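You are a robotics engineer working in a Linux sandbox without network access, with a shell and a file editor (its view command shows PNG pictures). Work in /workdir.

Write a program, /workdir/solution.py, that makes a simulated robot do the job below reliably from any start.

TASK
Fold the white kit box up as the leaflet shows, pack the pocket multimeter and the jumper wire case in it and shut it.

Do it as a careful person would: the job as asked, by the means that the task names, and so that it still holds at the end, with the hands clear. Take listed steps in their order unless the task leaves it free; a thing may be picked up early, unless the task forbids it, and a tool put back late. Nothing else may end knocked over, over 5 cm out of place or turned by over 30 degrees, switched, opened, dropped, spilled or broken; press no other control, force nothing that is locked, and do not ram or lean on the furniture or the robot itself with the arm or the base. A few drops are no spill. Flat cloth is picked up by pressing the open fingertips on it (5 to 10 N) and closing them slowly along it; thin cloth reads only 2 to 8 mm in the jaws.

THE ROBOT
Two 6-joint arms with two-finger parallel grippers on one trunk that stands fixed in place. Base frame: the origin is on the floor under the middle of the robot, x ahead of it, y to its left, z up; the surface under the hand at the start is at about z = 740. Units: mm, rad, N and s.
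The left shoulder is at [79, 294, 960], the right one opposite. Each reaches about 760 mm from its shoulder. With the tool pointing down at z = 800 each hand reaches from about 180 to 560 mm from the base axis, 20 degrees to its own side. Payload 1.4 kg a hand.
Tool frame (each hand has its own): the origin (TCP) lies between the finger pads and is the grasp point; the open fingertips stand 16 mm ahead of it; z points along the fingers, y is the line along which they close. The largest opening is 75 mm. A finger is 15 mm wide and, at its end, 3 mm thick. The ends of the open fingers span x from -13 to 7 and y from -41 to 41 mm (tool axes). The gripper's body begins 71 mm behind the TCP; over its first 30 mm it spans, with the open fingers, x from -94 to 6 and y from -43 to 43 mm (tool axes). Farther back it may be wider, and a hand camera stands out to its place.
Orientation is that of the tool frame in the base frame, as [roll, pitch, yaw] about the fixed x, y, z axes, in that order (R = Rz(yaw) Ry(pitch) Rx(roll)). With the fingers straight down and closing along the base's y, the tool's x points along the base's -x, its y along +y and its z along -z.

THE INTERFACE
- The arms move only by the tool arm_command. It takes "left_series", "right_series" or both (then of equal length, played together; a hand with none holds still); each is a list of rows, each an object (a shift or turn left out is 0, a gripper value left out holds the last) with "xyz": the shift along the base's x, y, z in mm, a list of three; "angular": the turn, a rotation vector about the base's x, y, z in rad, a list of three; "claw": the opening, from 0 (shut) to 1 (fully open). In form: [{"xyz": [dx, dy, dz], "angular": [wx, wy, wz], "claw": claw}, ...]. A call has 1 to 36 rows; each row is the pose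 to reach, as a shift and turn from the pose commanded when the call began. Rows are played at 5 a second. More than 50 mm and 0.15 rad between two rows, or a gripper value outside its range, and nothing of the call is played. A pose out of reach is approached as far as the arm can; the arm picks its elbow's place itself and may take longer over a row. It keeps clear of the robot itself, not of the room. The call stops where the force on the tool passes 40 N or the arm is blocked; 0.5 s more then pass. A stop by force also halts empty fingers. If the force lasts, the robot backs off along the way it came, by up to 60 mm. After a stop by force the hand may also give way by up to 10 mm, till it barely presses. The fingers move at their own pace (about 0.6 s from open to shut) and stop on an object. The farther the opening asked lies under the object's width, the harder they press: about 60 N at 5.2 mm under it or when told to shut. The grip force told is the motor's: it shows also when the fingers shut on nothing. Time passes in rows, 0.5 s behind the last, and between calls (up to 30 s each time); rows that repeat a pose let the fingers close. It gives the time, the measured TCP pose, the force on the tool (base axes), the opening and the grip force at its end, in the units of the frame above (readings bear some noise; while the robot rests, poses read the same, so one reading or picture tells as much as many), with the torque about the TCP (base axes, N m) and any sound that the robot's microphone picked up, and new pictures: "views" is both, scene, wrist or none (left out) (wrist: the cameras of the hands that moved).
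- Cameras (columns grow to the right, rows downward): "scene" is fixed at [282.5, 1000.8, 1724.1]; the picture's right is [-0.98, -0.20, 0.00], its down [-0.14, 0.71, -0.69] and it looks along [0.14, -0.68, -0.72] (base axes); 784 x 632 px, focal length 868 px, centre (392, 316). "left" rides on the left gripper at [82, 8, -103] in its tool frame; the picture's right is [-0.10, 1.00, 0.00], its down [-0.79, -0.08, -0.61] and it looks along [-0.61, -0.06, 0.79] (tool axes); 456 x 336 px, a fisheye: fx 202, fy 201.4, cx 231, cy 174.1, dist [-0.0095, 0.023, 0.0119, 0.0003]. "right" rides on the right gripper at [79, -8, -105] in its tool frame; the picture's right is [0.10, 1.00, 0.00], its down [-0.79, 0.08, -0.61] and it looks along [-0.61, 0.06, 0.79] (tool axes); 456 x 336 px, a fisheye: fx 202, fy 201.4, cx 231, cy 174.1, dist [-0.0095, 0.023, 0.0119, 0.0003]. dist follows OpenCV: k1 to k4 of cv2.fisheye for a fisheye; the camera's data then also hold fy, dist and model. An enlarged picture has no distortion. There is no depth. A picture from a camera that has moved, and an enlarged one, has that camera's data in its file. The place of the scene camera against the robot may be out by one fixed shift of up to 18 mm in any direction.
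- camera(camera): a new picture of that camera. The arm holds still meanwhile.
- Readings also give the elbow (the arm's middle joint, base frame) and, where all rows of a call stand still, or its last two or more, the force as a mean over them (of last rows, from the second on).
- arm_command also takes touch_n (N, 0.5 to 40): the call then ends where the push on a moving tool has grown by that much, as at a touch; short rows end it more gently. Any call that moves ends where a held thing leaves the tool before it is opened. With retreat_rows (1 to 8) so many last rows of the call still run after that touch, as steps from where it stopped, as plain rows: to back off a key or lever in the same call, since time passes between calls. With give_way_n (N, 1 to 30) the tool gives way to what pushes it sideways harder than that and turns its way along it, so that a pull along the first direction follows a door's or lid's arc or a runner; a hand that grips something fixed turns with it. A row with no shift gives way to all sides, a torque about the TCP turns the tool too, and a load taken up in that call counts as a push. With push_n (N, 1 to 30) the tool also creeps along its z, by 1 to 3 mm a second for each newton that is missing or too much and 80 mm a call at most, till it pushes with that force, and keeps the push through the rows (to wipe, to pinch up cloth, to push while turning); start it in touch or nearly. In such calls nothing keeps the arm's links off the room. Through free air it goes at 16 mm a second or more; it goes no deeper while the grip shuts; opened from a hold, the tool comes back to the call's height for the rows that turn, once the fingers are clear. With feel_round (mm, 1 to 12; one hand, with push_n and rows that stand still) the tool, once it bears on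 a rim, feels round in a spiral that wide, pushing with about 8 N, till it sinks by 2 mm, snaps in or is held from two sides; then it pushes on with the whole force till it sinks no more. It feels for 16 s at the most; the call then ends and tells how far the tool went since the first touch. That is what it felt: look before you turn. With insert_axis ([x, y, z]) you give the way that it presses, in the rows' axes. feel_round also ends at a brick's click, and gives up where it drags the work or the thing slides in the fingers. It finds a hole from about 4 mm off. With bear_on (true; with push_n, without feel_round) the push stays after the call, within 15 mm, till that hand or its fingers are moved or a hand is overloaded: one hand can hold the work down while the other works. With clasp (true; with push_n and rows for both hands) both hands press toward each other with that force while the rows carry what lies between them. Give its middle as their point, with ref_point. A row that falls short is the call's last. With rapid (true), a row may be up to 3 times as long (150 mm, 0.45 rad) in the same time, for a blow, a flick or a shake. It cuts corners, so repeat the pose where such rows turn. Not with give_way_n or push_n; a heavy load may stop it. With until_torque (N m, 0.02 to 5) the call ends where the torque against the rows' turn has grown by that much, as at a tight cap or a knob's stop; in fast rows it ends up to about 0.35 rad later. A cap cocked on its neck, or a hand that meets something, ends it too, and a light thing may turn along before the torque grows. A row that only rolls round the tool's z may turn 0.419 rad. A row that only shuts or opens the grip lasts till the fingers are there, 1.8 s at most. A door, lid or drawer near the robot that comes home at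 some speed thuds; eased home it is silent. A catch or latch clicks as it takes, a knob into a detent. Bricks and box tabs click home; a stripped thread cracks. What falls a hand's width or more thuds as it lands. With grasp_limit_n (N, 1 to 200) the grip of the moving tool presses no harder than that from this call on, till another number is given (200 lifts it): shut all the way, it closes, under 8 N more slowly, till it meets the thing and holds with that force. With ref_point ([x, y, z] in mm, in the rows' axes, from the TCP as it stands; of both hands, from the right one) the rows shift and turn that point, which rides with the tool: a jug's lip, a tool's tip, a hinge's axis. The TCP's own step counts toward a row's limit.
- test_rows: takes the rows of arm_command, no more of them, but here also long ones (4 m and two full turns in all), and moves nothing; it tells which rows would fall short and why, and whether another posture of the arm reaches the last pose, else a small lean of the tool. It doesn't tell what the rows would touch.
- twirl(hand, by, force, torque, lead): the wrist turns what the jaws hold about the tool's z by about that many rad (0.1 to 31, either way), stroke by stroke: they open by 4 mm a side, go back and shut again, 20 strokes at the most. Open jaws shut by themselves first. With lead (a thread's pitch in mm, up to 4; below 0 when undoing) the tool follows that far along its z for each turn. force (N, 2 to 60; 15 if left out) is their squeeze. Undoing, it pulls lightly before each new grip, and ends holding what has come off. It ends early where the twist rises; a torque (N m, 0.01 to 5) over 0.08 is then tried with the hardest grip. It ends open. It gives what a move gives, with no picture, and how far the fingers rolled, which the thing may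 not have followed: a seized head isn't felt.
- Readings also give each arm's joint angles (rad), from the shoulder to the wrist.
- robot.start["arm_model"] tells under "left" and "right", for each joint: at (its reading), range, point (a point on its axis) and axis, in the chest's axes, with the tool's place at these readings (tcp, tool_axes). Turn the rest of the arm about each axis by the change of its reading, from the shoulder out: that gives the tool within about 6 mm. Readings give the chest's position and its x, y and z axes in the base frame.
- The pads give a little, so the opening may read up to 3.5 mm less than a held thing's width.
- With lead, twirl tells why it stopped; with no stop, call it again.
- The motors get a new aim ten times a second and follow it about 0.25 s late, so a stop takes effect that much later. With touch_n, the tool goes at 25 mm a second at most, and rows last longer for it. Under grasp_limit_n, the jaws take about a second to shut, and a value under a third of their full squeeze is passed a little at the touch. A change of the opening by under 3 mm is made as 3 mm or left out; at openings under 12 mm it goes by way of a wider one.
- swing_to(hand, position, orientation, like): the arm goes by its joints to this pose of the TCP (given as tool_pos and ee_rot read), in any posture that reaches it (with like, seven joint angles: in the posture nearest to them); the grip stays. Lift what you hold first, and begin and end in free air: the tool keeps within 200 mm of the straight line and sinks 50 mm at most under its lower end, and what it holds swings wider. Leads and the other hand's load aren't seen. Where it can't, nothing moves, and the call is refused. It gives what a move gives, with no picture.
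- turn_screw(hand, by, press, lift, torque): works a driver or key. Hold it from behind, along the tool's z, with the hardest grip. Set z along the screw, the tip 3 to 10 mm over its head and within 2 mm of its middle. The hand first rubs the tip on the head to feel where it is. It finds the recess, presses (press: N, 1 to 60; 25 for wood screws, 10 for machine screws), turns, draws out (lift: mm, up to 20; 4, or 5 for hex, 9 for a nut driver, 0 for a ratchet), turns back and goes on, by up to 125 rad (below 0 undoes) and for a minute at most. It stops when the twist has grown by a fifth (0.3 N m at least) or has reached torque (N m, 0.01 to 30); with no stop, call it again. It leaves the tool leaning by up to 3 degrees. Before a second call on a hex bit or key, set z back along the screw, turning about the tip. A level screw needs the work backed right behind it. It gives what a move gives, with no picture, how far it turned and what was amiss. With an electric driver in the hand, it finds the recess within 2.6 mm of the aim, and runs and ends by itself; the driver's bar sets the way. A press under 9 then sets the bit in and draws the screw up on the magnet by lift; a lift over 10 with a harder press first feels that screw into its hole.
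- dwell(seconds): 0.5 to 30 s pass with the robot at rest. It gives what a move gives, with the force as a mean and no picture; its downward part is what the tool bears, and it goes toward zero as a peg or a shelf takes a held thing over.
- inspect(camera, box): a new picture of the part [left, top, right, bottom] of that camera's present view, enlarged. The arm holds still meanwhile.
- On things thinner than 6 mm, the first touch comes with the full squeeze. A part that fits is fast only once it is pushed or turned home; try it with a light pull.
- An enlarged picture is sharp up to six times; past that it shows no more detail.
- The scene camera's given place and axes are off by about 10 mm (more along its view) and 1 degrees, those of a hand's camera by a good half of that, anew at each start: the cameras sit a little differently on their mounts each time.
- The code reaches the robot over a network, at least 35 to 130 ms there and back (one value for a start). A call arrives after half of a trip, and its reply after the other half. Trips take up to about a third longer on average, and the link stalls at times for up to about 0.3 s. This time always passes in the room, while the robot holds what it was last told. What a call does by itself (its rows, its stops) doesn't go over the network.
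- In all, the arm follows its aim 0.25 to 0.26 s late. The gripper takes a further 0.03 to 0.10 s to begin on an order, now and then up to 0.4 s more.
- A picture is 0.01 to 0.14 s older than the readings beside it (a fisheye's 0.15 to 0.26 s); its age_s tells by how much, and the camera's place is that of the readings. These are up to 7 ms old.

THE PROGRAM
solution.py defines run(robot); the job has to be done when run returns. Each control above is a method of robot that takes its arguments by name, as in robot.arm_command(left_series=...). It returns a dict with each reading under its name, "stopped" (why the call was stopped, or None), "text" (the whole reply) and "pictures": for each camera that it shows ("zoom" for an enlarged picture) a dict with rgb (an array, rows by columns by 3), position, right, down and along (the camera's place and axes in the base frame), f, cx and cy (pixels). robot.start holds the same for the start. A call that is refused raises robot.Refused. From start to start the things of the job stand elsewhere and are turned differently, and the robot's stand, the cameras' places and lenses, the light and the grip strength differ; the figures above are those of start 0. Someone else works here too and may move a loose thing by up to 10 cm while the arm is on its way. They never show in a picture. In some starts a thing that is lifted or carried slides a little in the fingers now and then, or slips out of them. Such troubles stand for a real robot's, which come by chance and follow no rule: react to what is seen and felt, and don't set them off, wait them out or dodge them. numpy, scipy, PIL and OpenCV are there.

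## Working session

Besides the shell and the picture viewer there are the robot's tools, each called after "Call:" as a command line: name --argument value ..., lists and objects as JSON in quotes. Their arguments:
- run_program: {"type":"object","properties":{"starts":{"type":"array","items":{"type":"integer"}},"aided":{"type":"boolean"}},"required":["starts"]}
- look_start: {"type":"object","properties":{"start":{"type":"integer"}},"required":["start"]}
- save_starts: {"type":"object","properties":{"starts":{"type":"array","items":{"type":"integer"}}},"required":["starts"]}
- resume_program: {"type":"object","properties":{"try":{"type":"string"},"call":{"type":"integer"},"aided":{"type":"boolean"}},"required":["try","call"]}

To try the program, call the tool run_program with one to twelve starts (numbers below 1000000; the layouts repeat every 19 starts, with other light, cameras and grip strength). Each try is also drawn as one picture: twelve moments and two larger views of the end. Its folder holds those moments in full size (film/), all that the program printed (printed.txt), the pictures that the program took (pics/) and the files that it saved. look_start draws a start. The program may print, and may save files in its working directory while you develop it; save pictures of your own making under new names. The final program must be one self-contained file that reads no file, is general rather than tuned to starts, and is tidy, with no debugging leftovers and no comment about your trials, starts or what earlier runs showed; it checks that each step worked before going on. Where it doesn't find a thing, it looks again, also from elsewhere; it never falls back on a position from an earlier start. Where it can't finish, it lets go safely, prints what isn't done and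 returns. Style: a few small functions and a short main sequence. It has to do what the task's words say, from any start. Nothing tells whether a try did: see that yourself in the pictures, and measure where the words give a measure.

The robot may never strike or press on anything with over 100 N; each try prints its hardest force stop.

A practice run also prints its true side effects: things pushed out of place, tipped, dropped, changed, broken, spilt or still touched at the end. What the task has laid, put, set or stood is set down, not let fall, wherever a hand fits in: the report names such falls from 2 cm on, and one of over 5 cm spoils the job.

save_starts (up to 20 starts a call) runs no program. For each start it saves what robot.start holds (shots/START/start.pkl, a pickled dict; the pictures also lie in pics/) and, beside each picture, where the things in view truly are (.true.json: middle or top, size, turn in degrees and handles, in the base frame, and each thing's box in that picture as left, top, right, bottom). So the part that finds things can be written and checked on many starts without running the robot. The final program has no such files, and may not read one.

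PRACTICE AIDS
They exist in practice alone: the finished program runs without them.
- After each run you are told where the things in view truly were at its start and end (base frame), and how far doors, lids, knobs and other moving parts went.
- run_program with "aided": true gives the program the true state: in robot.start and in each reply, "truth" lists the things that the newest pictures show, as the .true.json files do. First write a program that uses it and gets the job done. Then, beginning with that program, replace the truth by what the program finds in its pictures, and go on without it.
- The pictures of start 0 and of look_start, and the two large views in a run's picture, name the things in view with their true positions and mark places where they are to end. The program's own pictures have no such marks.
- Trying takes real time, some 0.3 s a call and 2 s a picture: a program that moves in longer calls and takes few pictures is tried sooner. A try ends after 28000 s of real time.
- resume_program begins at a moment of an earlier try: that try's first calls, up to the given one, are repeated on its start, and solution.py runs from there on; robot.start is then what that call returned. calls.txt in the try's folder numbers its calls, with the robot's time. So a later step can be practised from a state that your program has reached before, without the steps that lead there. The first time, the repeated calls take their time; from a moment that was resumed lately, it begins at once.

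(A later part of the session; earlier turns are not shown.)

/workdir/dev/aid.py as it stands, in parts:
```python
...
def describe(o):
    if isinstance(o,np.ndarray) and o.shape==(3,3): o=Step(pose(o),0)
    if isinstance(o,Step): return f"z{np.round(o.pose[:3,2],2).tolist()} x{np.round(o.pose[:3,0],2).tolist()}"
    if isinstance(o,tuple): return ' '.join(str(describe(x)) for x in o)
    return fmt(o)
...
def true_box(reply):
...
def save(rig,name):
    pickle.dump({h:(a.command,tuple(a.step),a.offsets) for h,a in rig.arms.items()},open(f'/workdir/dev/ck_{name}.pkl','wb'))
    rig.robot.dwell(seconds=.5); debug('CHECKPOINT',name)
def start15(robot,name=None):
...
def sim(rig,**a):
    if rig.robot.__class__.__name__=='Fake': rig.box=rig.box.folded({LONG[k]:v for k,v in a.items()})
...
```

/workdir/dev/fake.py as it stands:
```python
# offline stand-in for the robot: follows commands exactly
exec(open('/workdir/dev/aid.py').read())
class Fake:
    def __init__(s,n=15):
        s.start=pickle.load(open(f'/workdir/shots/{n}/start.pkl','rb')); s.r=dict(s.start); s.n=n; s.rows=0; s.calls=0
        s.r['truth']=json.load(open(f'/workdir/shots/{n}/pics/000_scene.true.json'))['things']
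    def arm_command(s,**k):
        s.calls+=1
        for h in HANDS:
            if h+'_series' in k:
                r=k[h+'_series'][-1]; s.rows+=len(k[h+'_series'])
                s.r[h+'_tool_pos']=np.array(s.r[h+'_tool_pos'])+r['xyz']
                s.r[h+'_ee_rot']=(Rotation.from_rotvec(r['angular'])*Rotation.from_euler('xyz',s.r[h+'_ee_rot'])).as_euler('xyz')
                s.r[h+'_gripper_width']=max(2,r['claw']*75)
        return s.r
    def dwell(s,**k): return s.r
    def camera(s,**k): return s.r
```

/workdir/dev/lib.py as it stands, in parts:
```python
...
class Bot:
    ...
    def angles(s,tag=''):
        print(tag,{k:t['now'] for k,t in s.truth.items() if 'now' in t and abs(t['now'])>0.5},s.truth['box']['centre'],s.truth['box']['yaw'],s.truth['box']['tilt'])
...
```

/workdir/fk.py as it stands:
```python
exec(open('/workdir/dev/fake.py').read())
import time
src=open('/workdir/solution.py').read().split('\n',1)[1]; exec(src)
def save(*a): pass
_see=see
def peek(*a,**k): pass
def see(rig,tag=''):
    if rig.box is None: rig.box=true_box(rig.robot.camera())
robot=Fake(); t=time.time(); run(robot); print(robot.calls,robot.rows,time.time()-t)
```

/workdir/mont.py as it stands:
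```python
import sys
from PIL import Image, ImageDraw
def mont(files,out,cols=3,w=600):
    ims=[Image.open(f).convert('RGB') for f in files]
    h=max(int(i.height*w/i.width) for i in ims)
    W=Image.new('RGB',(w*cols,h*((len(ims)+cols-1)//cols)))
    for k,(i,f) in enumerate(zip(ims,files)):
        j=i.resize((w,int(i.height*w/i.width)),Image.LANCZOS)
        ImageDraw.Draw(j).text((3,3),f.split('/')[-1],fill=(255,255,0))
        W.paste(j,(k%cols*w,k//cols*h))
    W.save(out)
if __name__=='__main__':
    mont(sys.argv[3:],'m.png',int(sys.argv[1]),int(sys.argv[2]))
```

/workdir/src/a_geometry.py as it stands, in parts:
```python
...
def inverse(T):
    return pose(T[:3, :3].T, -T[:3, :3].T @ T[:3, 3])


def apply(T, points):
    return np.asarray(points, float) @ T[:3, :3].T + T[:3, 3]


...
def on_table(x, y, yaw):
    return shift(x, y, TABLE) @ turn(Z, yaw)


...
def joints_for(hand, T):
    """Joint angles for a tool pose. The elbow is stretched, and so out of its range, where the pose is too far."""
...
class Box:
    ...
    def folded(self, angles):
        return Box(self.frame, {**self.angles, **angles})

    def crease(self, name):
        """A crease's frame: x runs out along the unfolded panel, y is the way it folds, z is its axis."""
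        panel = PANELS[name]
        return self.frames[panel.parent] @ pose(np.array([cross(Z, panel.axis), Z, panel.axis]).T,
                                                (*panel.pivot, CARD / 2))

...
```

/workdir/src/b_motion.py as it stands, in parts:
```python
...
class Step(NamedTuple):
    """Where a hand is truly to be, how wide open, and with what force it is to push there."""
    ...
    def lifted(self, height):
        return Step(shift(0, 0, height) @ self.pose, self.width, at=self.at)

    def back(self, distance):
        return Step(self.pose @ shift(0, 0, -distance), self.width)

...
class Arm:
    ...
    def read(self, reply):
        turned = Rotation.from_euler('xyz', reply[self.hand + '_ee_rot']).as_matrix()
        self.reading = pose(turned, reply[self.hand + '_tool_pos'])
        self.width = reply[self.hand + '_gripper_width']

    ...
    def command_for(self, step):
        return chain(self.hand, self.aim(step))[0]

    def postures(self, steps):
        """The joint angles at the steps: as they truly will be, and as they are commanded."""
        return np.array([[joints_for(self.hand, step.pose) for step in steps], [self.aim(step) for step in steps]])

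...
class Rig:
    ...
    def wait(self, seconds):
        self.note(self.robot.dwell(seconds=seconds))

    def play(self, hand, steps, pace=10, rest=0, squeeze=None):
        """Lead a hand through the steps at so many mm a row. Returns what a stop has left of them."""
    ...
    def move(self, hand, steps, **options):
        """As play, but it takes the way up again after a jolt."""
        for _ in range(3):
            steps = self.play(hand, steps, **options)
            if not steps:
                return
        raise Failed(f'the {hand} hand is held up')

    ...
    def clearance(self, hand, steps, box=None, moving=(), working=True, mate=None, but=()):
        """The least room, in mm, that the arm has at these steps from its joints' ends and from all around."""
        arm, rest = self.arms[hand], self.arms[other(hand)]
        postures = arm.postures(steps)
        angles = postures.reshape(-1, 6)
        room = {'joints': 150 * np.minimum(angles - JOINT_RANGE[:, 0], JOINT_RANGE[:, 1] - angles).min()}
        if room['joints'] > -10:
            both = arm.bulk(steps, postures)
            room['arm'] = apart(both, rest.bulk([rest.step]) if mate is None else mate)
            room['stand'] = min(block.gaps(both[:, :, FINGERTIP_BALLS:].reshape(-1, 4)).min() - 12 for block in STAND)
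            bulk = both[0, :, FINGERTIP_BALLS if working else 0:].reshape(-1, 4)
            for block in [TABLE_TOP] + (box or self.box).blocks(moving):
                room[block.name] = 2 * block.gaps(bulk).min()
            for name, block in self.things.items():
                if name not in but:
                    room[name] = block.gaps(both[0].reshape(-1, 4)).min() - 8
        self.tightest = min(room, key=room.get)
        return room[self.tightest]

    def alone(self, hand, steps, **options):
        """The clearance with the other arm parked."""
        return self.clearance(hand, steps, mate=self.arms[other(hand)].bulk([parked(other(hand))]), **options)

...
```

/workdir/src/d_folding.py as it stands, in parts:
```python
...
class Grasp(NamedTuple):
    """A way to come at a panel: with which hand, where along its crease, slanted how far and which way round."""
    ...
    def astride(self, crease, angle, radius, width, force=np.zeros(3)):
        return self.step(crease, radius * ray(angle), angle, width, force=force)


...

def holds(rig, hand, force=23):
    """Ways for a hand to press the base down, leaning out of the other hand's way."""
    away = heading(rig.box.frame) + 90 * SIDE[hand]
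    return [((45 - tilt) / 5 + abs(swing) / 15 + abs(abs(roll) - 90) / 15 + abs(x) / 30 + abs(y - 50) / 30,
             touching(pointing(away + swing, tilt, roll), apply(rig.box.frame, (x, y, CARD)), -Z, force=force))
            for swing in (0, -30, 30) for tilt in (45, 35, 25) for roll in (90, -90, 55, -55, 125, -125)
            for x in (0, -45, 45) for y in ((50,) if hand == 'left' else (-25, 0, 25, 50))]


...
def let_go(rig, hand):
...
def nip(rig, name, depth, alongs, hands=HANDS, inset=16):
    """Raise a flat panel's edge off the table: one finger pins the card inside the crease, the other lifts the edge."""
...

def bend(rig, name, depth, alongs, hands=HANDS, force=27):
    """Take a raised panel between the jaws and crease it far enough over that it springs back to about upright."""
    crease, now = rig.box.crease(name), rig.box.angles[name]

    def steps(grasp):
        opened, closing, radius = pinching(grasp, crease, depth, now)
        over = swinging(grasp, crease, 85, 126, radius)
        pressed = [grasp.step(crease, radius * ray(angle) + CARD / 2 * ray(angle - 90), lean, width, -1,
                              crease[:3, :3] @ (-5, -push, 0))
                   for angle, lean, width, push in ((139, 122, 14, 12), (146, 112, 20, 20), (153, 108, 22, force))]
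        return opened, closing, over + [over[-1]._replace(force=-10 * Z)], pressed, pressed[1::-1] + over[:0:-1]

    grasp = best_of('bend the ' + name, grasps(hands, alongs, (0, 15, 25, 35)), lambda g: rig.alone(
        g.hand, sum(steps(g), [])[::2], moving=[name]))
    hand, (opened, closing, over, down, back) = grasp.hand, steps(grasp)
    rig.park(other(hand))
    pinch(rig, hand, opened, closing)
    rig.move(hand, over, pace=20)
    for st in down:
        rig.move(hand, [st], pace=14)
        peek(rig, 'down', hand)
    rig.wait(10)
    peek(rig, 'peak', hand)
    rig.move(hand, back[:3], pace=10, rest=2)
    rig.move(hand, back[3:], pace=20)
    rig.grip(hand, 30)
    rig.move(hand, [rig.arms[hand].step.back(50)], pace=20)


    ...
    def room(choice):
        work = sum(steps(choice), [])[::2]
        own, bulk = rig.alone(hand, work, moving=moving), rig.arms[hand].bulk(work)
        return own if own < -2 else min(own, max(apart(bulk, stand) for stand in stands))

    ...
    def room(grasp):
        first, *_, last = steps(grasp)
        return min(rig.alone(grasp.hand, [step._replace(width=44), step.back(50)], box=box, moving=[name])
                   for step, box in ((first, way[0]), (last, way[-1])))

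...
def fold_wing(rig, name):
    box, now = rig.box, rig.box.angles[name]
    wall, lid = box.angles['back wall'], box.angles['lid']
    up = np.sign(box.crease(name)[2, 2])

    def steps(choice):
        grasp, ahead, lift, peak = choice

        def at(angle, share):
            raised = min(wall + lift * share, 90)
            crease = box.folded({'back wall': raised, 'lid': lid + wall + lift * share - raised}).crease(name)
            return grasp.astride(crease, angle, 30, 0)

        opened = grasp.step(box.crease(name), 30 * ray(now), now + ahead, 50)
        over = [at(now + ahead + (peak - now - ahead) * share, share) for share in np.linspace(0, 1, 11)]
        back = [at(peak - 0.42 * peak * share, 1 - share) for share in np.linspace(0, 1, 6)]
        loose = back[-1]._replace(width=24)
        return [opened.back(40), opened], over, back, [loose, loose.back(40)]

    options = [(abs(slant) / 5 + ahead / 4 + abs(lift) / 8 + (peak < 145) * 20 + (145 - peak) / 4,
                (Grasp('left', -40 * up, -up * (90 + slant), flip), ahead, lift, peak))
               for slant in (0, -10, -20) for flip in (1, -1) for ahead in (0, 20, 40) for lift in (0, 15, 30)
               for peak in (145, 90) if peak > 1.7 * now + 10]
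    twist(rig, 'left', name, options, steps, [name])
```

```bash
cd /workdir && python mont.py 2 1300 runs/056_start15/film/08_721s.png runs/056_start15/film/11_748s.png; cat > dev/t.py <<'E'
exec(open('/workdir/dev/fake.py').read())
def peek(*a,**k): pass
def see(rig,tag=''):
    if rig.box is None: rig.box=true_box(rig.robot.camera())
rig=start15(Fake(),'latched'); sim(rig,rs=89,ls=89,rfe=90,rbe=-42,lfe=90,lbe=88,fw=90,iw=90,wt=90)
rig.box=Box(on_table(359,93,0),rig.box.angles)
a=rig.arms['right']
for c,s in holds(rig,'right'):
    if describe(s)=='z[0.35, 0.61, -0.71] x[0.51, -0.76, -0.41]':
        print(apply(inverse(rig.box.frame)@s.pose,TIP).round(),round(rig.alone('right',[s,s.lifted(60)])),rig.tightest,a.postures([s]).round(2).tolist(),(a.command_for(s)[:3,3]-a.command_for(s.lifted(0))[:3,3]))
E
python dev/t.py
```

```text
[ -1. -19.   7.] -6 wall top [[[0.95, 0.68, 2.18, -0.51, 1.5, -1.03]], [[0.97, 0.79, 2.32, -0.19, 1.45, -0.91]]] [-100.5 -129.5 -111.7]
[-1.  6.  7.] 14 inner wall [[[0.99, 0.72, 2.09, -0.45, 1.53, -1.0]], [[1.01, 0.84, 2.23, -0.14, 1.47, -0.88]]] [ -97.8 -134.7 -118.1]
[-1. 31.  7.] 23 stand [[[1.02, 0.77, 1.98, -0.39, 1.55, -0.98]], [[1.04, 0.89, 2.13, -0.09, 1.49, -0.86]]] [ -95.4 -139.6 -124.9]
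[-1. 56.  7.] -13 front wall [[[1.05, 0.82, 1.87, -0.33, 1.57, -0.96]], [[1.07, 0.95, 2.02, -0.03, 1.51, -0.84]]] [ -93.  -144.3 -132.2]
[-46. -19.   7.] -14 stand [[[1.06, 0.63, 2.3, -0.57, 1.58, -0.95]], [[1.08, 0.73, 2.43, -0.27, 1.51, -0.83]]] [ -84.9 -130.7 -102.7]
[-46.   6.   7.] -13 stand [[[1.09, 0.68, 2.2, -0.51, 1.6, -0.93]], [[1.11, 0.78, 2.33, -0.22, 1.53, -0.81]]] [ -82.4 -135.4 -108.8]
[-46.  31.   7.] -12 stand [[[1.12, 0.72, 2.09, -0.45, 1.62, -0.91]], [[1.14, 0.84, 2.23, -0.16, 1.54, -0.79]]] [ -80.1 -139.8 -115.5]
[-46.  56.   7.] -13 front wall [[[1.15, 0.77, 1.98, -0.39, 1.64, -0.89]], [[1.17, 0.89, 2.12, -0.1, 1.56, -0.77]]] [ -78.1 -144.1 -122.7]
[ 44. -19.   7.] -6 wall top [[[0.85, 0.74, 2.05, -0.42, 1.43, -1.1]], [[0.87, 0.86, 2.19, -0.11, 1.4, -0.98]]] [-114.5 -127.  -121.8]
[44.  6.  7.] 14 inner wall [[[0.89, 0.78, 1.95, -0.37, 1.46, -1.07]], [[0.91, 0.91, 2.1, -0.06, 1.42, -0.95]]] [-111.9 -132.7 -128.3]
[44. 31.  7.] 30 front wall [[[0.93, 0.83, 1.85, -0.32, 1.49, -1.04]], [[0.95, 0.96, 2.0, -0.01, 1.44, -0.92]]] [-109.4 -138.1 -135.3]
[44. 56.  7.] -13 front wall [[[0.96, 0.88, 1.74, -0.26, 1.51, -1.02]], [[0.98, 1.02, 1.89, 0.05, 1.46, -0.9]]] [-107.  -143.1 -142.7]
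```

View /workdir/m.png

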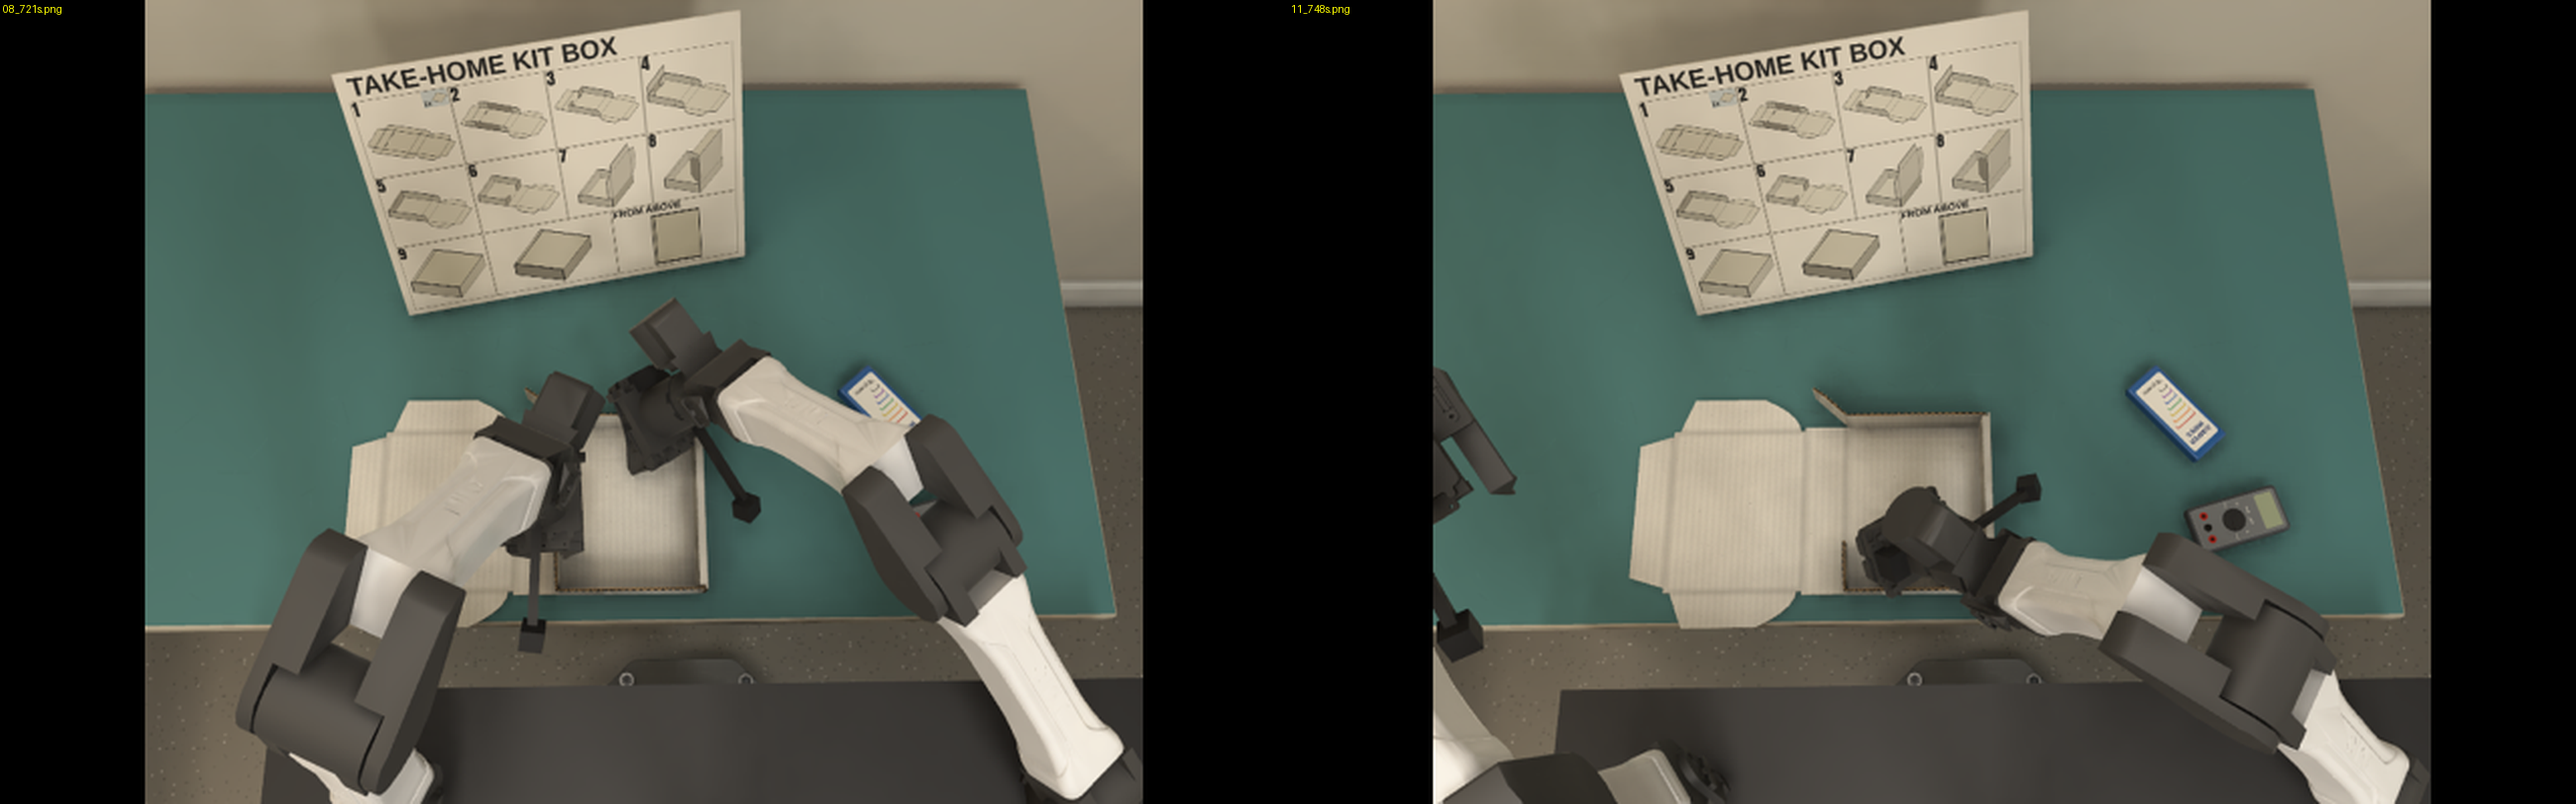

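```bash
cd /workdir && cp solution.py dev/s_back.py && cat > solution.py <<'E'
exec(open('/workdir/dev/aid.py').read())
def run(robot):
    rig=start15(robot)
    a=rig.arms['right']; a.step=Step(a.pose,0)
    step=[s for c,s in holds(rig,'right') if describe(s)=='z[0.35, 0.61, -0.71] x[0.51, -0.76, -0.41]' and np.linalg.norm(apply(inverse(rig.box.frame)@s.pose,TIP)[:2]-(-1,31))<6][0]
    rig.move('right',[step.lifted(10)],pace=10)
    for f in (0,3,8,13,18,23):
        r=rig.play('right',[step._replace(force=-f*Z)],pace=4 if f<4 else 16); rig.wait(.5)
        peek(rig,f,'right',None)
        print((np.degrees(joints_for('right',a.command)-joints_for('right',a.reading))).round(1),rig.reply['right_moment'])
        if r: break
E
sed -n 350,362p runs/056_start15/calls.txt
```

```text
350 719.6 s arm_command
351 720.6 s arm_command
352 720.7 s camera
353 725.9 s arm_command
354 727.5 s arm_command
355 730.5 s arm_command
356 733.9 s arm_command
357 735.1 s arm_command
358 737.5 s arm_command
359 741.2 s arm_command
360 744.5 s arm_command
361 747.9 s arm_command
```

Call:
resume_program --try "056_start15" --call 357 --aided true

```text
start 15: the program ran to its end; ended at 749 s after 12 calls; force stops 0; side effects: kit box is still touched; picture: runs/057_start15/film.png
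truly, at the start (base frame, mm): white kit box middle [408.0, 105.0, 741.0], turned 5.0 degrees; pocket multimeter middle [339.0, -268.0, 751.0], turned -165.0 degrees; white kit box inside top [408.0, 107.0, 743.0], turned 5.0 degrees; jumper wire case middle [467.0, -211.0, 749.0], turned 131.0 degrees; white kit box inner wall middle [421.0, -53.0, 741.0], turned to 0.0 degrees (shut 90.0, open 0.0); white kit box wall top middle [419.0, -26.0, 741.0], turned to -0.0 degrees (shut 90.0, open 0.0); white kit box left front ear middle [297.0, -12.0, 741.0], turned to -0.0 degrees (shut 90.0, open 0.0); white kit box lid flap middle [383.0, 405.0, 741.0], turned to 0.0 degrees (shut 90.0, open 0.0); white kit box front wall middle [417.0, 0.0, 741.0], turned to -0.0 degrees (shut 90.0, open 0.0); white kit box left lid wing middle [281.0, 304.0, 741.0], turned to 0.0 degrees (shut 90.0, open 0.0); white kit box lid middle [391.0, 310.0, 741.0], turned to 0.0 degrees (shut 90.0, open 0.0); white kit box right front ear middle [537.0, 8.0, 741.0], turned to -0.0 degrees (shut 90.0, open 0.0); white kit box left back ear middle [280.0, 200.0, 741.0], turned to 0.0 degrees (shut 90.0, open 0.0); white kit box left side middle [288.0, 95.0, 741.0], turned to 0.0 degrees (shut 90.0, open 0.0); white kit box right lid wing middle [501.0, 322.0, 741.0], turned to 0.0 degrees (shut 90.0, open 0.0); white kit box back wall middle [399.0, 210.0, 741.0], turned to -0.0 degrees (shut 90.0, open 0.0)
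truly, at the end (base frame, mm): white kit box middle [359.0, 93.0, 741.0], turned 0.0 degrees; pocket multimeter middle [339.0, -268.0, 751.0], turned -165.0 degrees; white kit box inside top [359.0, 95.0, 743.0], turned 0.0 degrees; jumper wire case middle [467.0, -211.0, 749.0], turned 131.0 degrees; white kit box inner wall middle [359.0, 18.0, 767.0], turned to 100.5 degrees (shut 90.0, open 0.0); white kit box left back ear middle [289.0, 172.0, 766.0], turned to 87.6 degrees (shut 90.0, open 0.0); white kit box back wall middle [359.0, 198.0, 742.0], turned to 0.0 degrees (shut 90.0, open 0.0); white kit box left side middle [262.0, 93.0, 765.0], turned to 88.6 degrees (shut 90.0, open 0.0); white kit box front wall middle [359.0, 11.0, 765.0], turned to 89.5 degrees (shut 90.0, open 0.0); white kit box wall top middle [359.0, 15.0, 789.0], turned to 78.5 degrees (shut 90.0, open 0.0); white kit box right side middle [456.0, 93.0, 765.0], turned to 88.8 degrees (shut 90.0, open 0.0); white kit box right back ear middle [474.0, 191.0, 765.0], turned to -42.7 degrees (shut 90.0, open 0.0); white kit box lid middle [359.0, 298.0, 742.0], turned to -0.0 degrees (shut 90.0, open 0.0); white kit box left lid wing middle [249.0, 301.0, 742.0], turned to 0.2 degrees (shut 90.0, open 0.0); white kit box right lid wing middle [469.0, 301.0, 742.0], turned to 0.5 degrees (shut 90.0, open 0.0); white kit box lid flap middle [359.0, 394.0, 742.0], turned to 0.0 degrees (shut 90.0, open 0.0)
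truly, parts that move: white kit box inner wall turns from 90 (shut) to 0 (open) degrees: 0 at the start, 0 to 100.5 on the way, 100.5 at the end; white kit box wall top turns from 90 (shut) to 0 (open) degrees: -0 at the start, -0 to 78.6 on the way, 78.5 at the end; white kit box left front ear turns from 90 (shut) to 0 (open) degrees: -0 at the start, -0 to 89.9 on the way, 89.9 at the end; white kit box lid flap turns from 90 (shut) to 0 (open) degrees: 0 at the start, 0 to 0 on the way, 0 at the end; white kit box front wall turns from 90 (shut) to 0 (open) degrees: -0 at the start, -0 to 89.5 on the way, 89.5 at the end; white kit box left lid wing turns from 90 (shut) to 0 (open) degrees: 0 at the start, 0 to 0.2 on the way, 0.2 at the end; white kit box lid turns from 90 (shut) to 0 (open) degrees: 0 at the start, -0.1 to 0.1 on the way, -0 at the end; white kit box right front ear turns from 90 (shut) to 0 (open) degrees: -0 at the start, -0 to -0 on the way, -0 at the end
[735.1] start 359,93,0.0 rs=89 ls=88 lfe=90 rbe=-43 lbe=88 fw=90 wt=78 iw=100
[738.3] 0 359,93,0.0 rs=89 ls=88 lfe=90 rbe=-43 lbe=88 fw=90 wt=78 iw=100| r [ 2.1 26.3 7.3][ 2.1 26.3 7.3] e[-0.2 0.6 2.5][ 0.4 -0.1 0.1] w0.0 F[ 1 -1 2]
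[-0.   0.4 -0.3  0.4  0.1 -0. ] [0.0, 0.02, 0.02]
[741.6] 3 359,93,0.0 rs=89 ls=88 lfe=90 rbe=-43 lbe=88 fw=90 wt=78 iw=100| r [ 2.2 26.2 5.7][ 2.2 26.2 5.7] e[-0.2 0.5 0.9][ 0.3 -0.2 0.1] w0.0 F[-1 -2 4]
[-0.   1.3  0.5  3.2 -0.4  0.5] [-0.03, -0.01, -0.02]
[743.8] 8 359,93,0.0 rs=89 ls=88 lfe=90 rbe=-43 lbe=88 fw=90 wt=78 iw=100| r [-0.4 26.8 3.3][-0.4 26.8 3.3] e[-2.7 1. -1.5][0.1 0.2 0.3] w0.0 F[-2 -3 12]
[-0.3  3.1  1.9  7.6 -1.   1.1] [-0.01, 0.0, 0.01]
[746.1] 13 359,93,0.0 rs=89 ls=88 lfe=90 rbe=-43 lbe=88 fw=90 wt=78 iw=100| r [-3.2 25.5 0.2][-3.2 25.5 0.2] e[-5.4 -0.1 -4.4][-0.6 0.5 0.4] w0.0 F[-1 0 16]
[-0.5  4.9  3.2 11.6 -1.9  1.9] [-0.02, -0.03, -0.03]
TEXT stops so far: 1
STOP stopped in row 3 (right hand): the arm was blocked (hand on something outside); the commanded pose is now the measured one []
TEXT stops so far: 1
[748.8] 18 359,93,0.0 rs=89 ls=88 lfe=90 rbe=-43 lbe=88 fw=90 wt=78 iw=100| r [ 0.9 28.3 6.6][ 0.9 28.3 6.6] e[-1.5 -1. -1.8][-0.3 0.5 0. ] w0.0 F[ 0 -1 2]
[-0.  -0.   0.  -0.5  0.2 -0.2] [0.03, -0.03, -0.02]
```

```bash
cd /workdir && python - <<'E'
s=open('src/b_motion.py').read()
s=s.replace("""        if room['joints'] > -10:
""","""        room['strain'] = 400 * (0.26 - np.abs(postures[1] + arm.offsets - postures[0]).max())
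        if min(room.values()) > -10:
""")
open('src/b_motion.py','w').write(s)
s=open('src/d_folding.py').read()
s=s.replace("def holds(rig, hand, force=23):","def holds(rig, hand, force=14):")
open('src/d_folding.py','w').write(s)
E
cp dev/s_back.py solution.py; python fk.py
```

```text
plan fold the left back ear left -27.0 90.0 -1 55 150 22.4 stand
plan hold the box z[-0.29, 0.5, -0.82] x[-0.47, -0.82, -0.33] 20.6 right side
travel left 0.6 arm
plan fold the right back ear left 27.0 -90.0 -1 20 150 35.0 joints
plan hold the box z[0.29, 0.5, -0.82] x[0.47, -0.82, -0.33] 20.6 left side
plan raise the lid flap left 0 0 -1 56.8 lid
plan raise the lid left 0 0 -1 29.1 joints
plan hold the box z[-0.35, 0.61, -0.71] x[-0.87, -0.5, -0.0] 23.6 inner wall
plan fold the left lid wing left -40.0 -70.0 1 40 15 145 23.5 joints
plan fold the right lid wing left 40.0 90.0 -1 0 30 145 9.6 joints
plan hold the box z[0.29, 0.5, -0.82] x[0.47, -0.82, -0.33] 20.6 left side
76 700 12.929272174835205
```

Call:
resume_program --try "053_start15" --call 334 --aided true

```text
start 15: the program ran to its end; ended at 845 s after 75 calls; force stops 0; side effects: kit box is still touched; picture: runs/058_start15/film.png
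truly, at the start (base frame, mm): white kit box middle [408.0, 105.0, 741.0], turned 5.0 degrees; pocket multimeter middle [339.0, -268.0, 751.0], turned -165.0 degrees; white kit box inside top [408.0, 107.0, 743.0], turned 5.0 degrees; jumper wire case middle [467.0, -211.0, 749.0], turned 131.0 degrees; white kit box inner wall middle [421.0, -53.0, 741.0], turned to 0.0 degrees (shut 90.0, open 0.0); white kit box wall top middle [419.0, -26.0, 741.0], turned to -0.0 degrees (shut 90.0, open 0.0); white kit box left front ear middle [297.0, -12.0, 741.0], turned to -0.0 degrees (shut 90.0, open 0.0); white kit box lid flap middle [383.0, 405.0, 741.0], turned to 0.0 degrees (shut 90.0, open 0.0); white kit box front wall middle [417.0, 0.0, 741.0], turned to -0.0 degrees (shut 90.0, open 0.0); white kit box left lid wing middle [281.0, 304.0, 741.0], turned to 0.0 degrees (shut 90.0, open 0.0); white kit box lid middle [391.0, 310.0, 741.0], turned to 0.0 degrees (shut 90.0, open 0.0); white kit box right front ear middle [537.0, 8.0, 741.0], turned to -0.0 degrees (shut 90.0, open 0.0); white kit box left back ear middle [280.0, 200.0, 741.0], turned to 0.0 degrees (shut 90.0, open 0.0); white kit box left side middle [288.0, 95.0, 741.0], turned to 0.0 degrees (shut 90.0, open 0.0); white kit box right lid wing middle [501.0, 322.0, 741.0], turned to 0.0 degrees (shut 90.0, open 0.0); white kit box back wall middle [399.0, 210.0, 741.0], turned to -0.0 degrees (shut 90.0, open 0.0)
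truly, at the end (base frame, mm): white kit box middle [359.0, 93.0, 741.0], turned 0.0 degrees; pocket multimeter middle [339.0, -268.0, 751.0], turned -165.0 degrees; white kit box inside top [359.0, 94.0, 743.0], turned 0.0 degrees; jumper wire case middle [467.0, -211.0, 749.0], turned 131.0 degrees; white kit box left side middle [262.0, 92.0, 765.0], turned to 88.7 degrees (shut 90.0, open 0.0); white kit box left back ear middle [288.0, 171.0, 765.0], turned to 88.3 degrees (shut 90.0, open 0.0); white kit box left front ear middle [291.0, 14.0, 766.0], turned to 89.6 degrees (shut 90.0, open 0.0); white kit box back wall middle [358.0, 192.0, 757.0], turned to 42.1 degrees (shut 90.0, open 0.0); white kit box inner wall middle [359.0, 18.0, 767.0], turned to 100.8 degrees (shut 90.0, open 0.0); white kit box lid flap middle [357.0, 317.0, 907.0], turned to 2.3 degrees (shut 90.0, open 0.0); white kit box front wall middle [359.0, 11.0, 765.0], turned to 89.5 degrees (shut 90.0, open 0.0); white kit box wall top middle [359.0, 14.0, 789.0], turned to 78.2 degrees (shut 90.0, open 0.0); white kit box right back ear middle [429.0, 173.0, 766.0], turned to 86.6 degrees (shut 90.0, open 0.0); white kit box right side middle [456.0, 93.0, 765.0], turned to 88.6 degrees (shut 90.0, open 0.0); white kit box lid middle [358.0, 257.0, 833.0], turned to 9.0 degrees (shut 90.0, open 0.0); white kit box left lid wing middle [248.0, 259.0, 835.0], turned to 0.2 degrees (shut 90.0, open 0.0)
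truly, parts that move: white kit box inner wall turns from 90 (shut) to 0 (open) degrees: 0 at the start, 0 to 100.8 on the way, 100.8 at the end; white kit box wall top turns from 90 (shut) to 0 (open) degrees: -0 at the start, -0 to 78.6 on the way, 78.2 at the end; white kit box left front ear turns from 90 (shut) to 0 (open) degrees: -0 at the start, -0 to 89.9 on the way, 89.6 at the end; white kit box lid flap turns from 90 (shut) to 0 (open) degrees: 0 at the start, -11.5 to 74.4 on the way, 2.3 at the end; white kit box front wall turns from 90 (shut) to 0 (open) degrees: -0 at the start, -0 to 89.5 on the way, 89.5 at the end; white kit box left lid wing turns from 90 (shut) to 0 (open) degrees: 0 at the start, 0 to 0.2 on the way, 0.2 at the end; white kit box lid turns from 90 (shut) to 0 (open) degrees: 0 at the start, -0.1 to 23 on the way, 9 at the end; white kit box right front ear turns from 90 (shut) to 0 (open) degrees: -0 at the start, -0 to -0 on the way, -0 at the end
[671.0] start 361,93,-0.1 rs=89 ls=89 lfe=90 rbe=-43 lbe=-40 fw=90 wt=79 iw=100
plan fold the left back ear left -27.0 90.0 -1 55 150 23.2 stand
plan hold the box z[-0.29, 0.5, -0.82] x[-0.48, -0.82, -0.33] 20.6 right side
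travel left 0.6 arm
[697.8] gripped 358,92,0.8 rs=89 ls=88 lfe=90 rbe=-43 lbe=16 fw=90 wt=79 iw=100| l [-87.6 113.2 28. ][-85.5 112.6 28.1] e[-1.5 1.2 -0.8][0.5 0.1 0.2] w2.2 F[-1 -3 -1]
[714.0] peak 358,93,0.5 rs=89 ls=89 lfe=90 rbe=-43 lbe=150 fw=90 wt=78 iw=100| l [-79.7 48.1 28.5][-81.6 47.1 28.5] e[-2.1 -3.2 -0.8][-1.2 1. 0.9] w2.1 F[ 1 -2 1]
[720.1] --> 358,93,0.5 rs=89 ls=89 lfe=90 rbe=-43 lbe=88 fw=90 wt=78 iw=100
plan fold the right back ear left 27.0 -90.0 -1 20 150 35.0 joints
plan hold the box z[0.28, 0.5, -0.82] x[0.48, -0.81, -0.33] 18.3 stand
[745.9] gripped 358,93,0.5 rs=88 ls=89 lfe=90 rbe=-23 lbe=88 fw=90 wt=78 iw=101| l [115.6 120.7 23.7][113.4 121.6 23.8] e[-0.9 0.9 -3.8][0.1 0.5 0.2] w2.4 F[0 0 0]
[764.5] peak 358,93,0.4 rs=88 ls=89 lfe=90 rbe=147 lbe=88 fw=90 wt=78 iw=101| l [71.1 40.2 25.6][72.9 39. 25.5] e[-2.2 0.5 -4.2][-0.5 0.4 -2. ] w2.2 F[ 1 1 -1]
[770.6] --> 358,93,0.4 rs=88 ls=89 lfe=90 rbe=87 lbe=88 fw=90 wt=78 iw=101
CHECKPOINT ears
plan raise the lid flap left 0 0 -1 56.8 lid
[797.2] rocked 359,93,0.4 rs=89 ls=89 lfe=90 rbe=87 lbe=88 fw=90 wt=78 iw=101| l [ -7.6 313.2 18.4][ -7.3 282.8 0.6] e[-0.9 8.7 -6.7][ 1.3 -0.1 0.4] w35.2 F[ 0 4 13]
[800.0] --> 359,93,0.4 rs=89 ls=89 lfe=90 rbe=87 lbe=88 fw=90 wt=78 iw=101 lfp=14
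plan raise the lid left 0 0 -1 29.1 joints
plan hold the box z[-0.36, 0.61, -0.71] x[-0.86, -0.51, -0.0] 24.6 inner wall
[826.8] gripped 359,93,0.4 rs=89 ls=89 lfe=90 rbe=87 lbe=88 fw=90 wt=78 iw=101 lfp=74| l [ -6.5 293.3 29.7][ -6.5 289.3 30.1] e[ 0.1 6.7 -0.3][ 1.3 0.4 -0.1] w4.0 F[1 1 0]
[839.0] peak 359,93,0.3 rs=89 ls=89 lfe=90 rbe=90 lbe=90 fw=90 wt=78 iw=101 bw=90 l=23 lfp=-12| l [ -8.6 13.8 216.9][ -8.6 11.9 216.5] e[-2.1 3.9 2.4][ 0.1 -0.1 0. ] w1.9 F[-1 2 1]
[844.3] ==> 359,93,0.3 rs=89 ls=89 lfe=90 rbe=87 lbe=88 fw=90 wt=78 iw=101 bw=42 l=9 lfp=2
CHECKPOINT lid
```

```bash
cd /workdir && tail -2 runs/058_start15/calls.txt; grep -n dwell runs/058_start15/calls.txt | tail -8; cat > solution.py <<'E'
exec(open('/workdir/dev/aid.py').read())
def run(robot):
    rig=start15(robot,'lid'); sim(rig,rs=89,ls=89,rfe=90,rbe=88,lfe=90,lbe=88,fw=90,iw=90,wt=90,bw=42,l=9)
    if robot.__class__.__name__=='Fake': rig.box=Box(on_table(359,93,0),rig.box.angles)
    for e,k in (('right lid wing','rlw'),('left lid wing','llw')):
        for _ in range(2):
            if rig.box.angles[e]<75: fold_wing(rig,e); see(rig,'-->'); sim(rig,**{k:84})
    save(rig,'wings')
E
sed -i "s/for slant in (0, -10, -20) for flip in (1, -1) for ahead in (0, 20, 40) for lift in (0, 15, 30)/for slant in (0, -10, -20) for flip in (1, -1) for ahead in (0, 20, 40) for lift in (0, 15, 30, 45)/" src/d_folding.py; python fk.py
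```

```text
408 844.3 s camera
409 845.4 s dwell
334:334 671.0 s dwell
347:347 714.0 s dwell
366:366 764.5 s dwell
372:372 771.8 s dwell
383:383 797.2 s dwell
398:398 822.4 s dwell
403:403 839.0 s dwell
409:409 845.4 s dwell
plan fold the right lid wing left 40.0 90.0 -1 40 45 145 6.7 joints
plan fold the left lid wing left -40.0 -70.0 -1 0 15 90 -2.1 lid flapTraceback (most recent call last):
  File "/workdir/fk.py", line 9, in <module>
    robot=Fake(); t=time.time(); run(robot); print(robot.calls,robot.rows,time.time()-t)
                                 ~~~^^^^^^^
  File "<string>", line 6, in run
  File "/workdir/src/d_folding.py", line 417, in fold_wing
    twist(rig, 'left', name, options, steps, [name])
    ~~~~~^^^^^^^^^^^^^^^^^^^^^^^^^^^^^^^^^^^^^^^^^^^
  File "/workdir/src/d_folding.py", line 185, in twist
    coming, over, back, leaving = steps(best_of('fold the ' + name, options, room))
                                        ~~~~~~~^^^^^^^^^^^^^^^^^^^^^^^^^^^^^^^^^^^
  File "/workdir/src/b_motion.py", line 217, in best_of
    raise Failed(f'no room to {what}')
Failed: no room to fold the left lid wing
```

```bash
cd /workdir && cat > dev/t.py <<'E'
exec(open('/workdir/dev/fake.py').read())
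import sys
def peek(*a,**k): pass
def see(rig,tag=''):
    if rig.box is None: rig.box=true_box(rig.robot.camera())
rig=start15(Fake(),'lid'); rig.things={}
def wing(name,box,hand='left'):
    now=box.angles[name]; wall, lid = box.angles['back wall'], box.angles['lid']
    up = np.sign(box.crease(name)[2, 2]); out=[]
    for slant in (8,0,-10,-20,-30):
      for flip in (1,-1):
        g=Grasp(hand,-40*up,-up*(90+slant),flip)
        for ahead in (0,20,40):
          op=g.step(box.crease(name),30*ray(now),now+ahead,50)
          r0=rig.alone(hand,[op.back(30),op],box=box,moving=[name]); t0=rig.tightest
          if r0<-2: continue
          for lift in (-30,-15,0,15,30,45):
            r,t=r0,t0
            for sh in (1,.66,.33):
                raised=min(wall+lift*sh,90); b=box.folded({'back wall':raised,'lid':lid+wall+lift*sh-raised})
                rr=rig.alone(hand,[g.astride(b.crease(name),now+ahead+(150-now-ahead)*sh,30,0)],box=b,moving=[name])
                if rr<r: r,t=rr,rig.tightest
                if r<-10: break
            out.append((round(r),t[:6],slant,flip,ahead,lift))
    return max(out) if out else None
base=dict(zip(['right side','left side','right front ear','left front ear','right back ear','left back ear','front wall','wall top','inner wall'],[90]*9))
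for bw,l in ((42,9),(46,25)):
  for x,y,yaw in ((360,93,0),(360,0,0),(400,93,0),(400,0,0),(400,-60,0),(400,50,20),(400,50,-20),(440,50,0)):
    box=Box(on_table(x,y,yaw),{**base,'back wall':bw,'lid':l})
    print(bw+l,x,y,yaw,wing('left lid wing',box),wing('right lid wing',box))
E
time python dev/t.py
```

```text
51 360 93 0 (-11, 'lid fl', -20, -1, 40, -15) (-12, 'lid fl', 0, -1, 40, 45)
51 360 0 0 (1, 'stand', -20, 1, 40, 30) (1, 'joints', -10, -1, 40, 45)
51 400 93 0 (-11, 'lid fl', -20, -1, 40, -15) (-20, 'joints', 8, -1, 40, 45)
51 400 0 0 (2, 'lid fl', -20, 1, 40, 30) (-12, 'lid fl', 0, -1, 40, 45)
51 400 -60 0 (2, 'lid fl', -20, 1, 40, 15) (-12, 'lid fl', 0, -1, 40, 30)
51 400 50 20 (-11, 'lid fl', -20, -1, 40, -30) (2, 'lid fl', -20, -1, 40, 45)
51 400 50 -20 (-11, 'lid fl', -20, -1, 40, 0) None
51 440 50 0 (-3, 'joints', -30, 1, 40, 0) None
71 360 93 0 (2, 'lid fl', -20, 1, 40, 15) (-11, 'joints', 8, -1, 40, 45)
71 360 0 0 (2, 'lid fl', -20, 1, 40, 15) (-12, 'lid fl', 0, -1, 40, 30)
71 400 93 0 (2, 'lid fl', -20, 1, 40, 15) (-14, 'joints', 8, -1, 40, 30)
71 400 0 0 (2, 'lid fl', -20, 1, 40, 0) (-16, 'joints', 8, -1, 40, 15)
71 400 -60 0 (2, 'lid fl', -20, 1, 40, 0) (-22, 'lid fl', 8, -1, 40, 15)
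71 400 50 20 (2, 'lid fl', -20, 1, 40, 15) (1, 'lid fl', -10, -1, 40, 30)
71 400 50 -20 (-11, 'lid fl', -20, -1, 40, -30) None
71 440 50 0 (2, 'lid fl', -20, 1, 40, 0) None
real	0m5.098s
user	0m4.800s
sys	0m0.181s
```

```bash
cd /workdir && grep -hE "down|peak|-->" runs/03[3-5]_start15/printed.txt runs/04[45]_start15/printed.txt | cut -c1-200 | head -50
```

```text
[42.7] peak 409,106,4.5 | l [-28.9 18.8 56.4][-87.2 18.3 42. ] e[ 41.6 -15. 13.2][-2.5 -9.9 -0.2] w60.0 F[ 0 -1 -2]
[47.4] --> 409,106,4.5 
[65.7] peak 410,106,4.0 ls=3| l [-28.8 20. 56.6][-87.1 19.4 42.4] e[ 41.2 -13.9 13.6][-2.3 -9.7 -0.3] w60.0 F[0 0 0]
[70.4] --> 410,106,4.0 ls=3
[88.5] peak 411,106,3.9 ls=49| l [-66. 34.9 38.6][-126.2 34.7 33.2] e[5.6 0.2 2.8][ 0.1 -1.1 0.1] w60.5 F[-6 0 0]
[93.2] --> 411,106,3.8 ls=38
[123.4] peak 338,65,27.6 ls=37| l [112.7 51.9 40.3][163.6 25.9 22. ] e[-56.5 24.7 -5.3][ 5.9 12.4 -3.3] w60.0 F[ 1 -1 0]
[128.5] --> 338,65,27.2 ls=37
[152.7] peak 337,64,28.2 ls=37| l [81.9 71.1 30.6][22.8 71.7 41.1] e[-49.9 16.7 -0.4][3.3 6. 0.1] w60.0 F[ 0 -1 0]
[157.3] --> 338,65,27.4 ls=37
[176.4] peak 336,62,28.7 ls=37| l [83.4 71.6 30.3][24.3 72.5 40.9] e[-49.5 17. -0.6][3.1 6.1 0. ] w60.0 F[-1 0 0]
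[181.1] --> 337,63,28.3 ls=37
[34.6] --> False 409,105,4.7 rs=1
[56.8] --> False 409,105,4.7 rs=3
[82.0] --> False 405,105,4.3 rs=8
[113.1] --> True 403,105,4.2 rs=18
[160.3] peak 399,102,3.0 rs=128| l [76. 4.7 28. ][74.5 4.6 26.8] e[-4.1 -0.1 1. ][-0.2 1.4 -0.1] w1.9 F[-2 0 5]
[190.8] --> False 400,100,3.5 rs=76 ls=5
[214.2] --> False 399,99,3.4 rs=76 ls=9
[243.8] --> True 402,99,3.9 rs=76 ls=13
[273.9] --> True 403,99,4.1 rs=76 ls=22
[297.2] peak 411,101,4.9 rs=75 ls=127| l [-81.3 5.8 24.5][-83.4 5.8 26.2] e[2.9 5.6 1.5][ 1.3 -1.2 -0.4] w2.7 F[0 1 2]
[363.9] down 357,96,-0.7 rs=140 ls=75 rfe=-7 rbe=-7| l [68.6 6.8 16.6][56.7 6.8 9.5] e[-5.8 -0.5 -7.5][ 0.1 1.1 -0.8] w13.8 F[ 5 -2 9]
[362.6] down 356,96,-0.1 rs=139 ls=75 rfe=-5 rbe=-5| l [68.5 5.4 17.8][55.8 5.4 10.1] e[-4.8 -0.6 -5.8][-0.1 0.8 -0.4] w14.9 F[ 4 1 11]
[364.7] down 356,96,-0.1 rs=144 ls=75 rfe=-15 rbe=-15| l [64.2 7.5 12.9][46.2 7.6 6. ] e[-5.7 1.4 -7.4][ 0.5 1.1 -0.3] w19.2 F[ 3 -1 20]
[366.2] down 356,96,-0.1 rs=147 ls=75 rfe=-22 rbe=-23| l [61.4 8.9 6.4][39.1 9.1 -0.4] e[ -7.4 2.7 -11. ][ 1. 1. -0.4] w23.4 F[ 3 -2 26]
[376.8] peak 356,96,-0.2 rs=162 ls=74 rfe=-79 rbe=-79| l [58. 9.2 0.8][35.5 9.4 -5.6] e[-10.9 3. -16.2][ 0.9 2.1 -0.6] w23.4 F[ 7 -2 21]
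[404.9] down 359,94,-0.5 rs=93 ls=139 rfe=-43 lfe=-4 rbe=-43 lbe=-4| l [-62.6 9.1 11.6][-75.1 9.2 19.3] e[ 2.5 0. -4.4][-0.3 -0.3 -0.3] w14.7 F[-6 0 11]
[406.5] down 360,94,-0.6 rs=93 ls=143 rfe=-43 lfe=-12 rbe=-43 lbe=-12| l [-55.6 8.2 9.8][-73.1 8.2 16.9] e[ 1.4 -0.7 -3.5][-0.4 0. 0.2] w18.9 F[-3 0 18]
[407.6] down 360,94,-0.6 rs=93 ls=145 rfe=-43 lfe=-18 rbe=-43 lbe=-18| l [-50.9 8.1 7.6][-72.7 8. 14.8] e[ 0.7 -0.8 -2.8][-0.5 0.4 0.1] w23.0 F[-3 0 26]
[418.2] peak 360,94,-0.6 rs=93 ls=162 rfe=-43 lfe=-76 rbe=-43 lbe=-76| l [-47. 8.3 1.2][-68.9 8.3 8. ] e[ 4.4 -0.7 -9.2][-0.5 -0.7 -0. ] w22.9 F[-3 -1 22]
```

```bash
cd /workdir && python - <<'E'
s=open('src/d_folding.py').read()
s=s.replace("def bend(rig, name, depth, alongs, hands=HANDS, force=27):","def bend(rig, name, depth, alongs, hands=HANDS, peak=153, force=27, seconds=7):")
s=s.replace("crease[:3, :3] @ (-5, -push, 0))","crease[:3, :3] @ (-push / 5, -push, 0))")
s=s.replace("((139, 122, 14, 12), (146, 112, 20, 20), (153, 108, 22, force))","(\n                       (139, 122, 14, force * 0.45), ((139 + peak) / 2, 112, 20, force * 0.75), (peak, 108, 22, force))")
s=s.replace("""    rig.wait(10)
    peek(rig, 'peak', hand)
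    rig.move(hand, back[:3]""","""    rig.wait(seconds)
    peek(rig, 'peak', hand)
    rig.move(hand, back[:3]""")
s=s.replace("over + [over[-1]._replace(force=-10 * Z)]","over + [over[-1]._replace(force=-force * 0.37 * Z)]")
open('src/d_folding.py','w').write(s)
E
cat > solution.py <<'E'
exec(open('/workdir/dev/aid.py').read())
def run(robot):
    rig=start15(robot,'ears'); sim(rig,rs=89,ls=89,rfe=90,rbe=88,lfe=90,lbe=88,fw=90,iw=90,wt=90)
    if robot.__class__.__name__=='Fake': rig.box=Box(on_table(359,93,0),rig.box.angles)
    let_go(rig,'right')
    for e,k,al,peak in (('right lid wing','rlw',(50,65,80),158),('left lid wing','llw',(-50,-65,-80),158),('lid flap','lfp',(-30,0,30),170)):
        for _ in range(4):
            if rig.box.angles[e]<12: nip(rig,e,38.2,al); see(rig,'-->'); sim(rig,**{k:16})
        bend(rig,e,38.2,al,peak=peak,force=5); see(rig,'==>'); sim(rig,**{k:94})
    save(rig,'flaps')
E
python fk.py
```

```text
plan raise the right lid wing left 65 0 -1 35.0 strain
travel right 1.0 arm
plan bend the right lid wing left 65 0 -1 72.0 table
plan raise the left lid wing left -50 0 -1 13.0 stand
plan bend the left lid wing left -65 0 -1 28.9 stand
plan raise the lid flap left 0 0 -1 24.7 right lid wing
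plan bend the lid flap left 0 0 -1 35.7 right lid wing
67 408 0.9190499782562256
```

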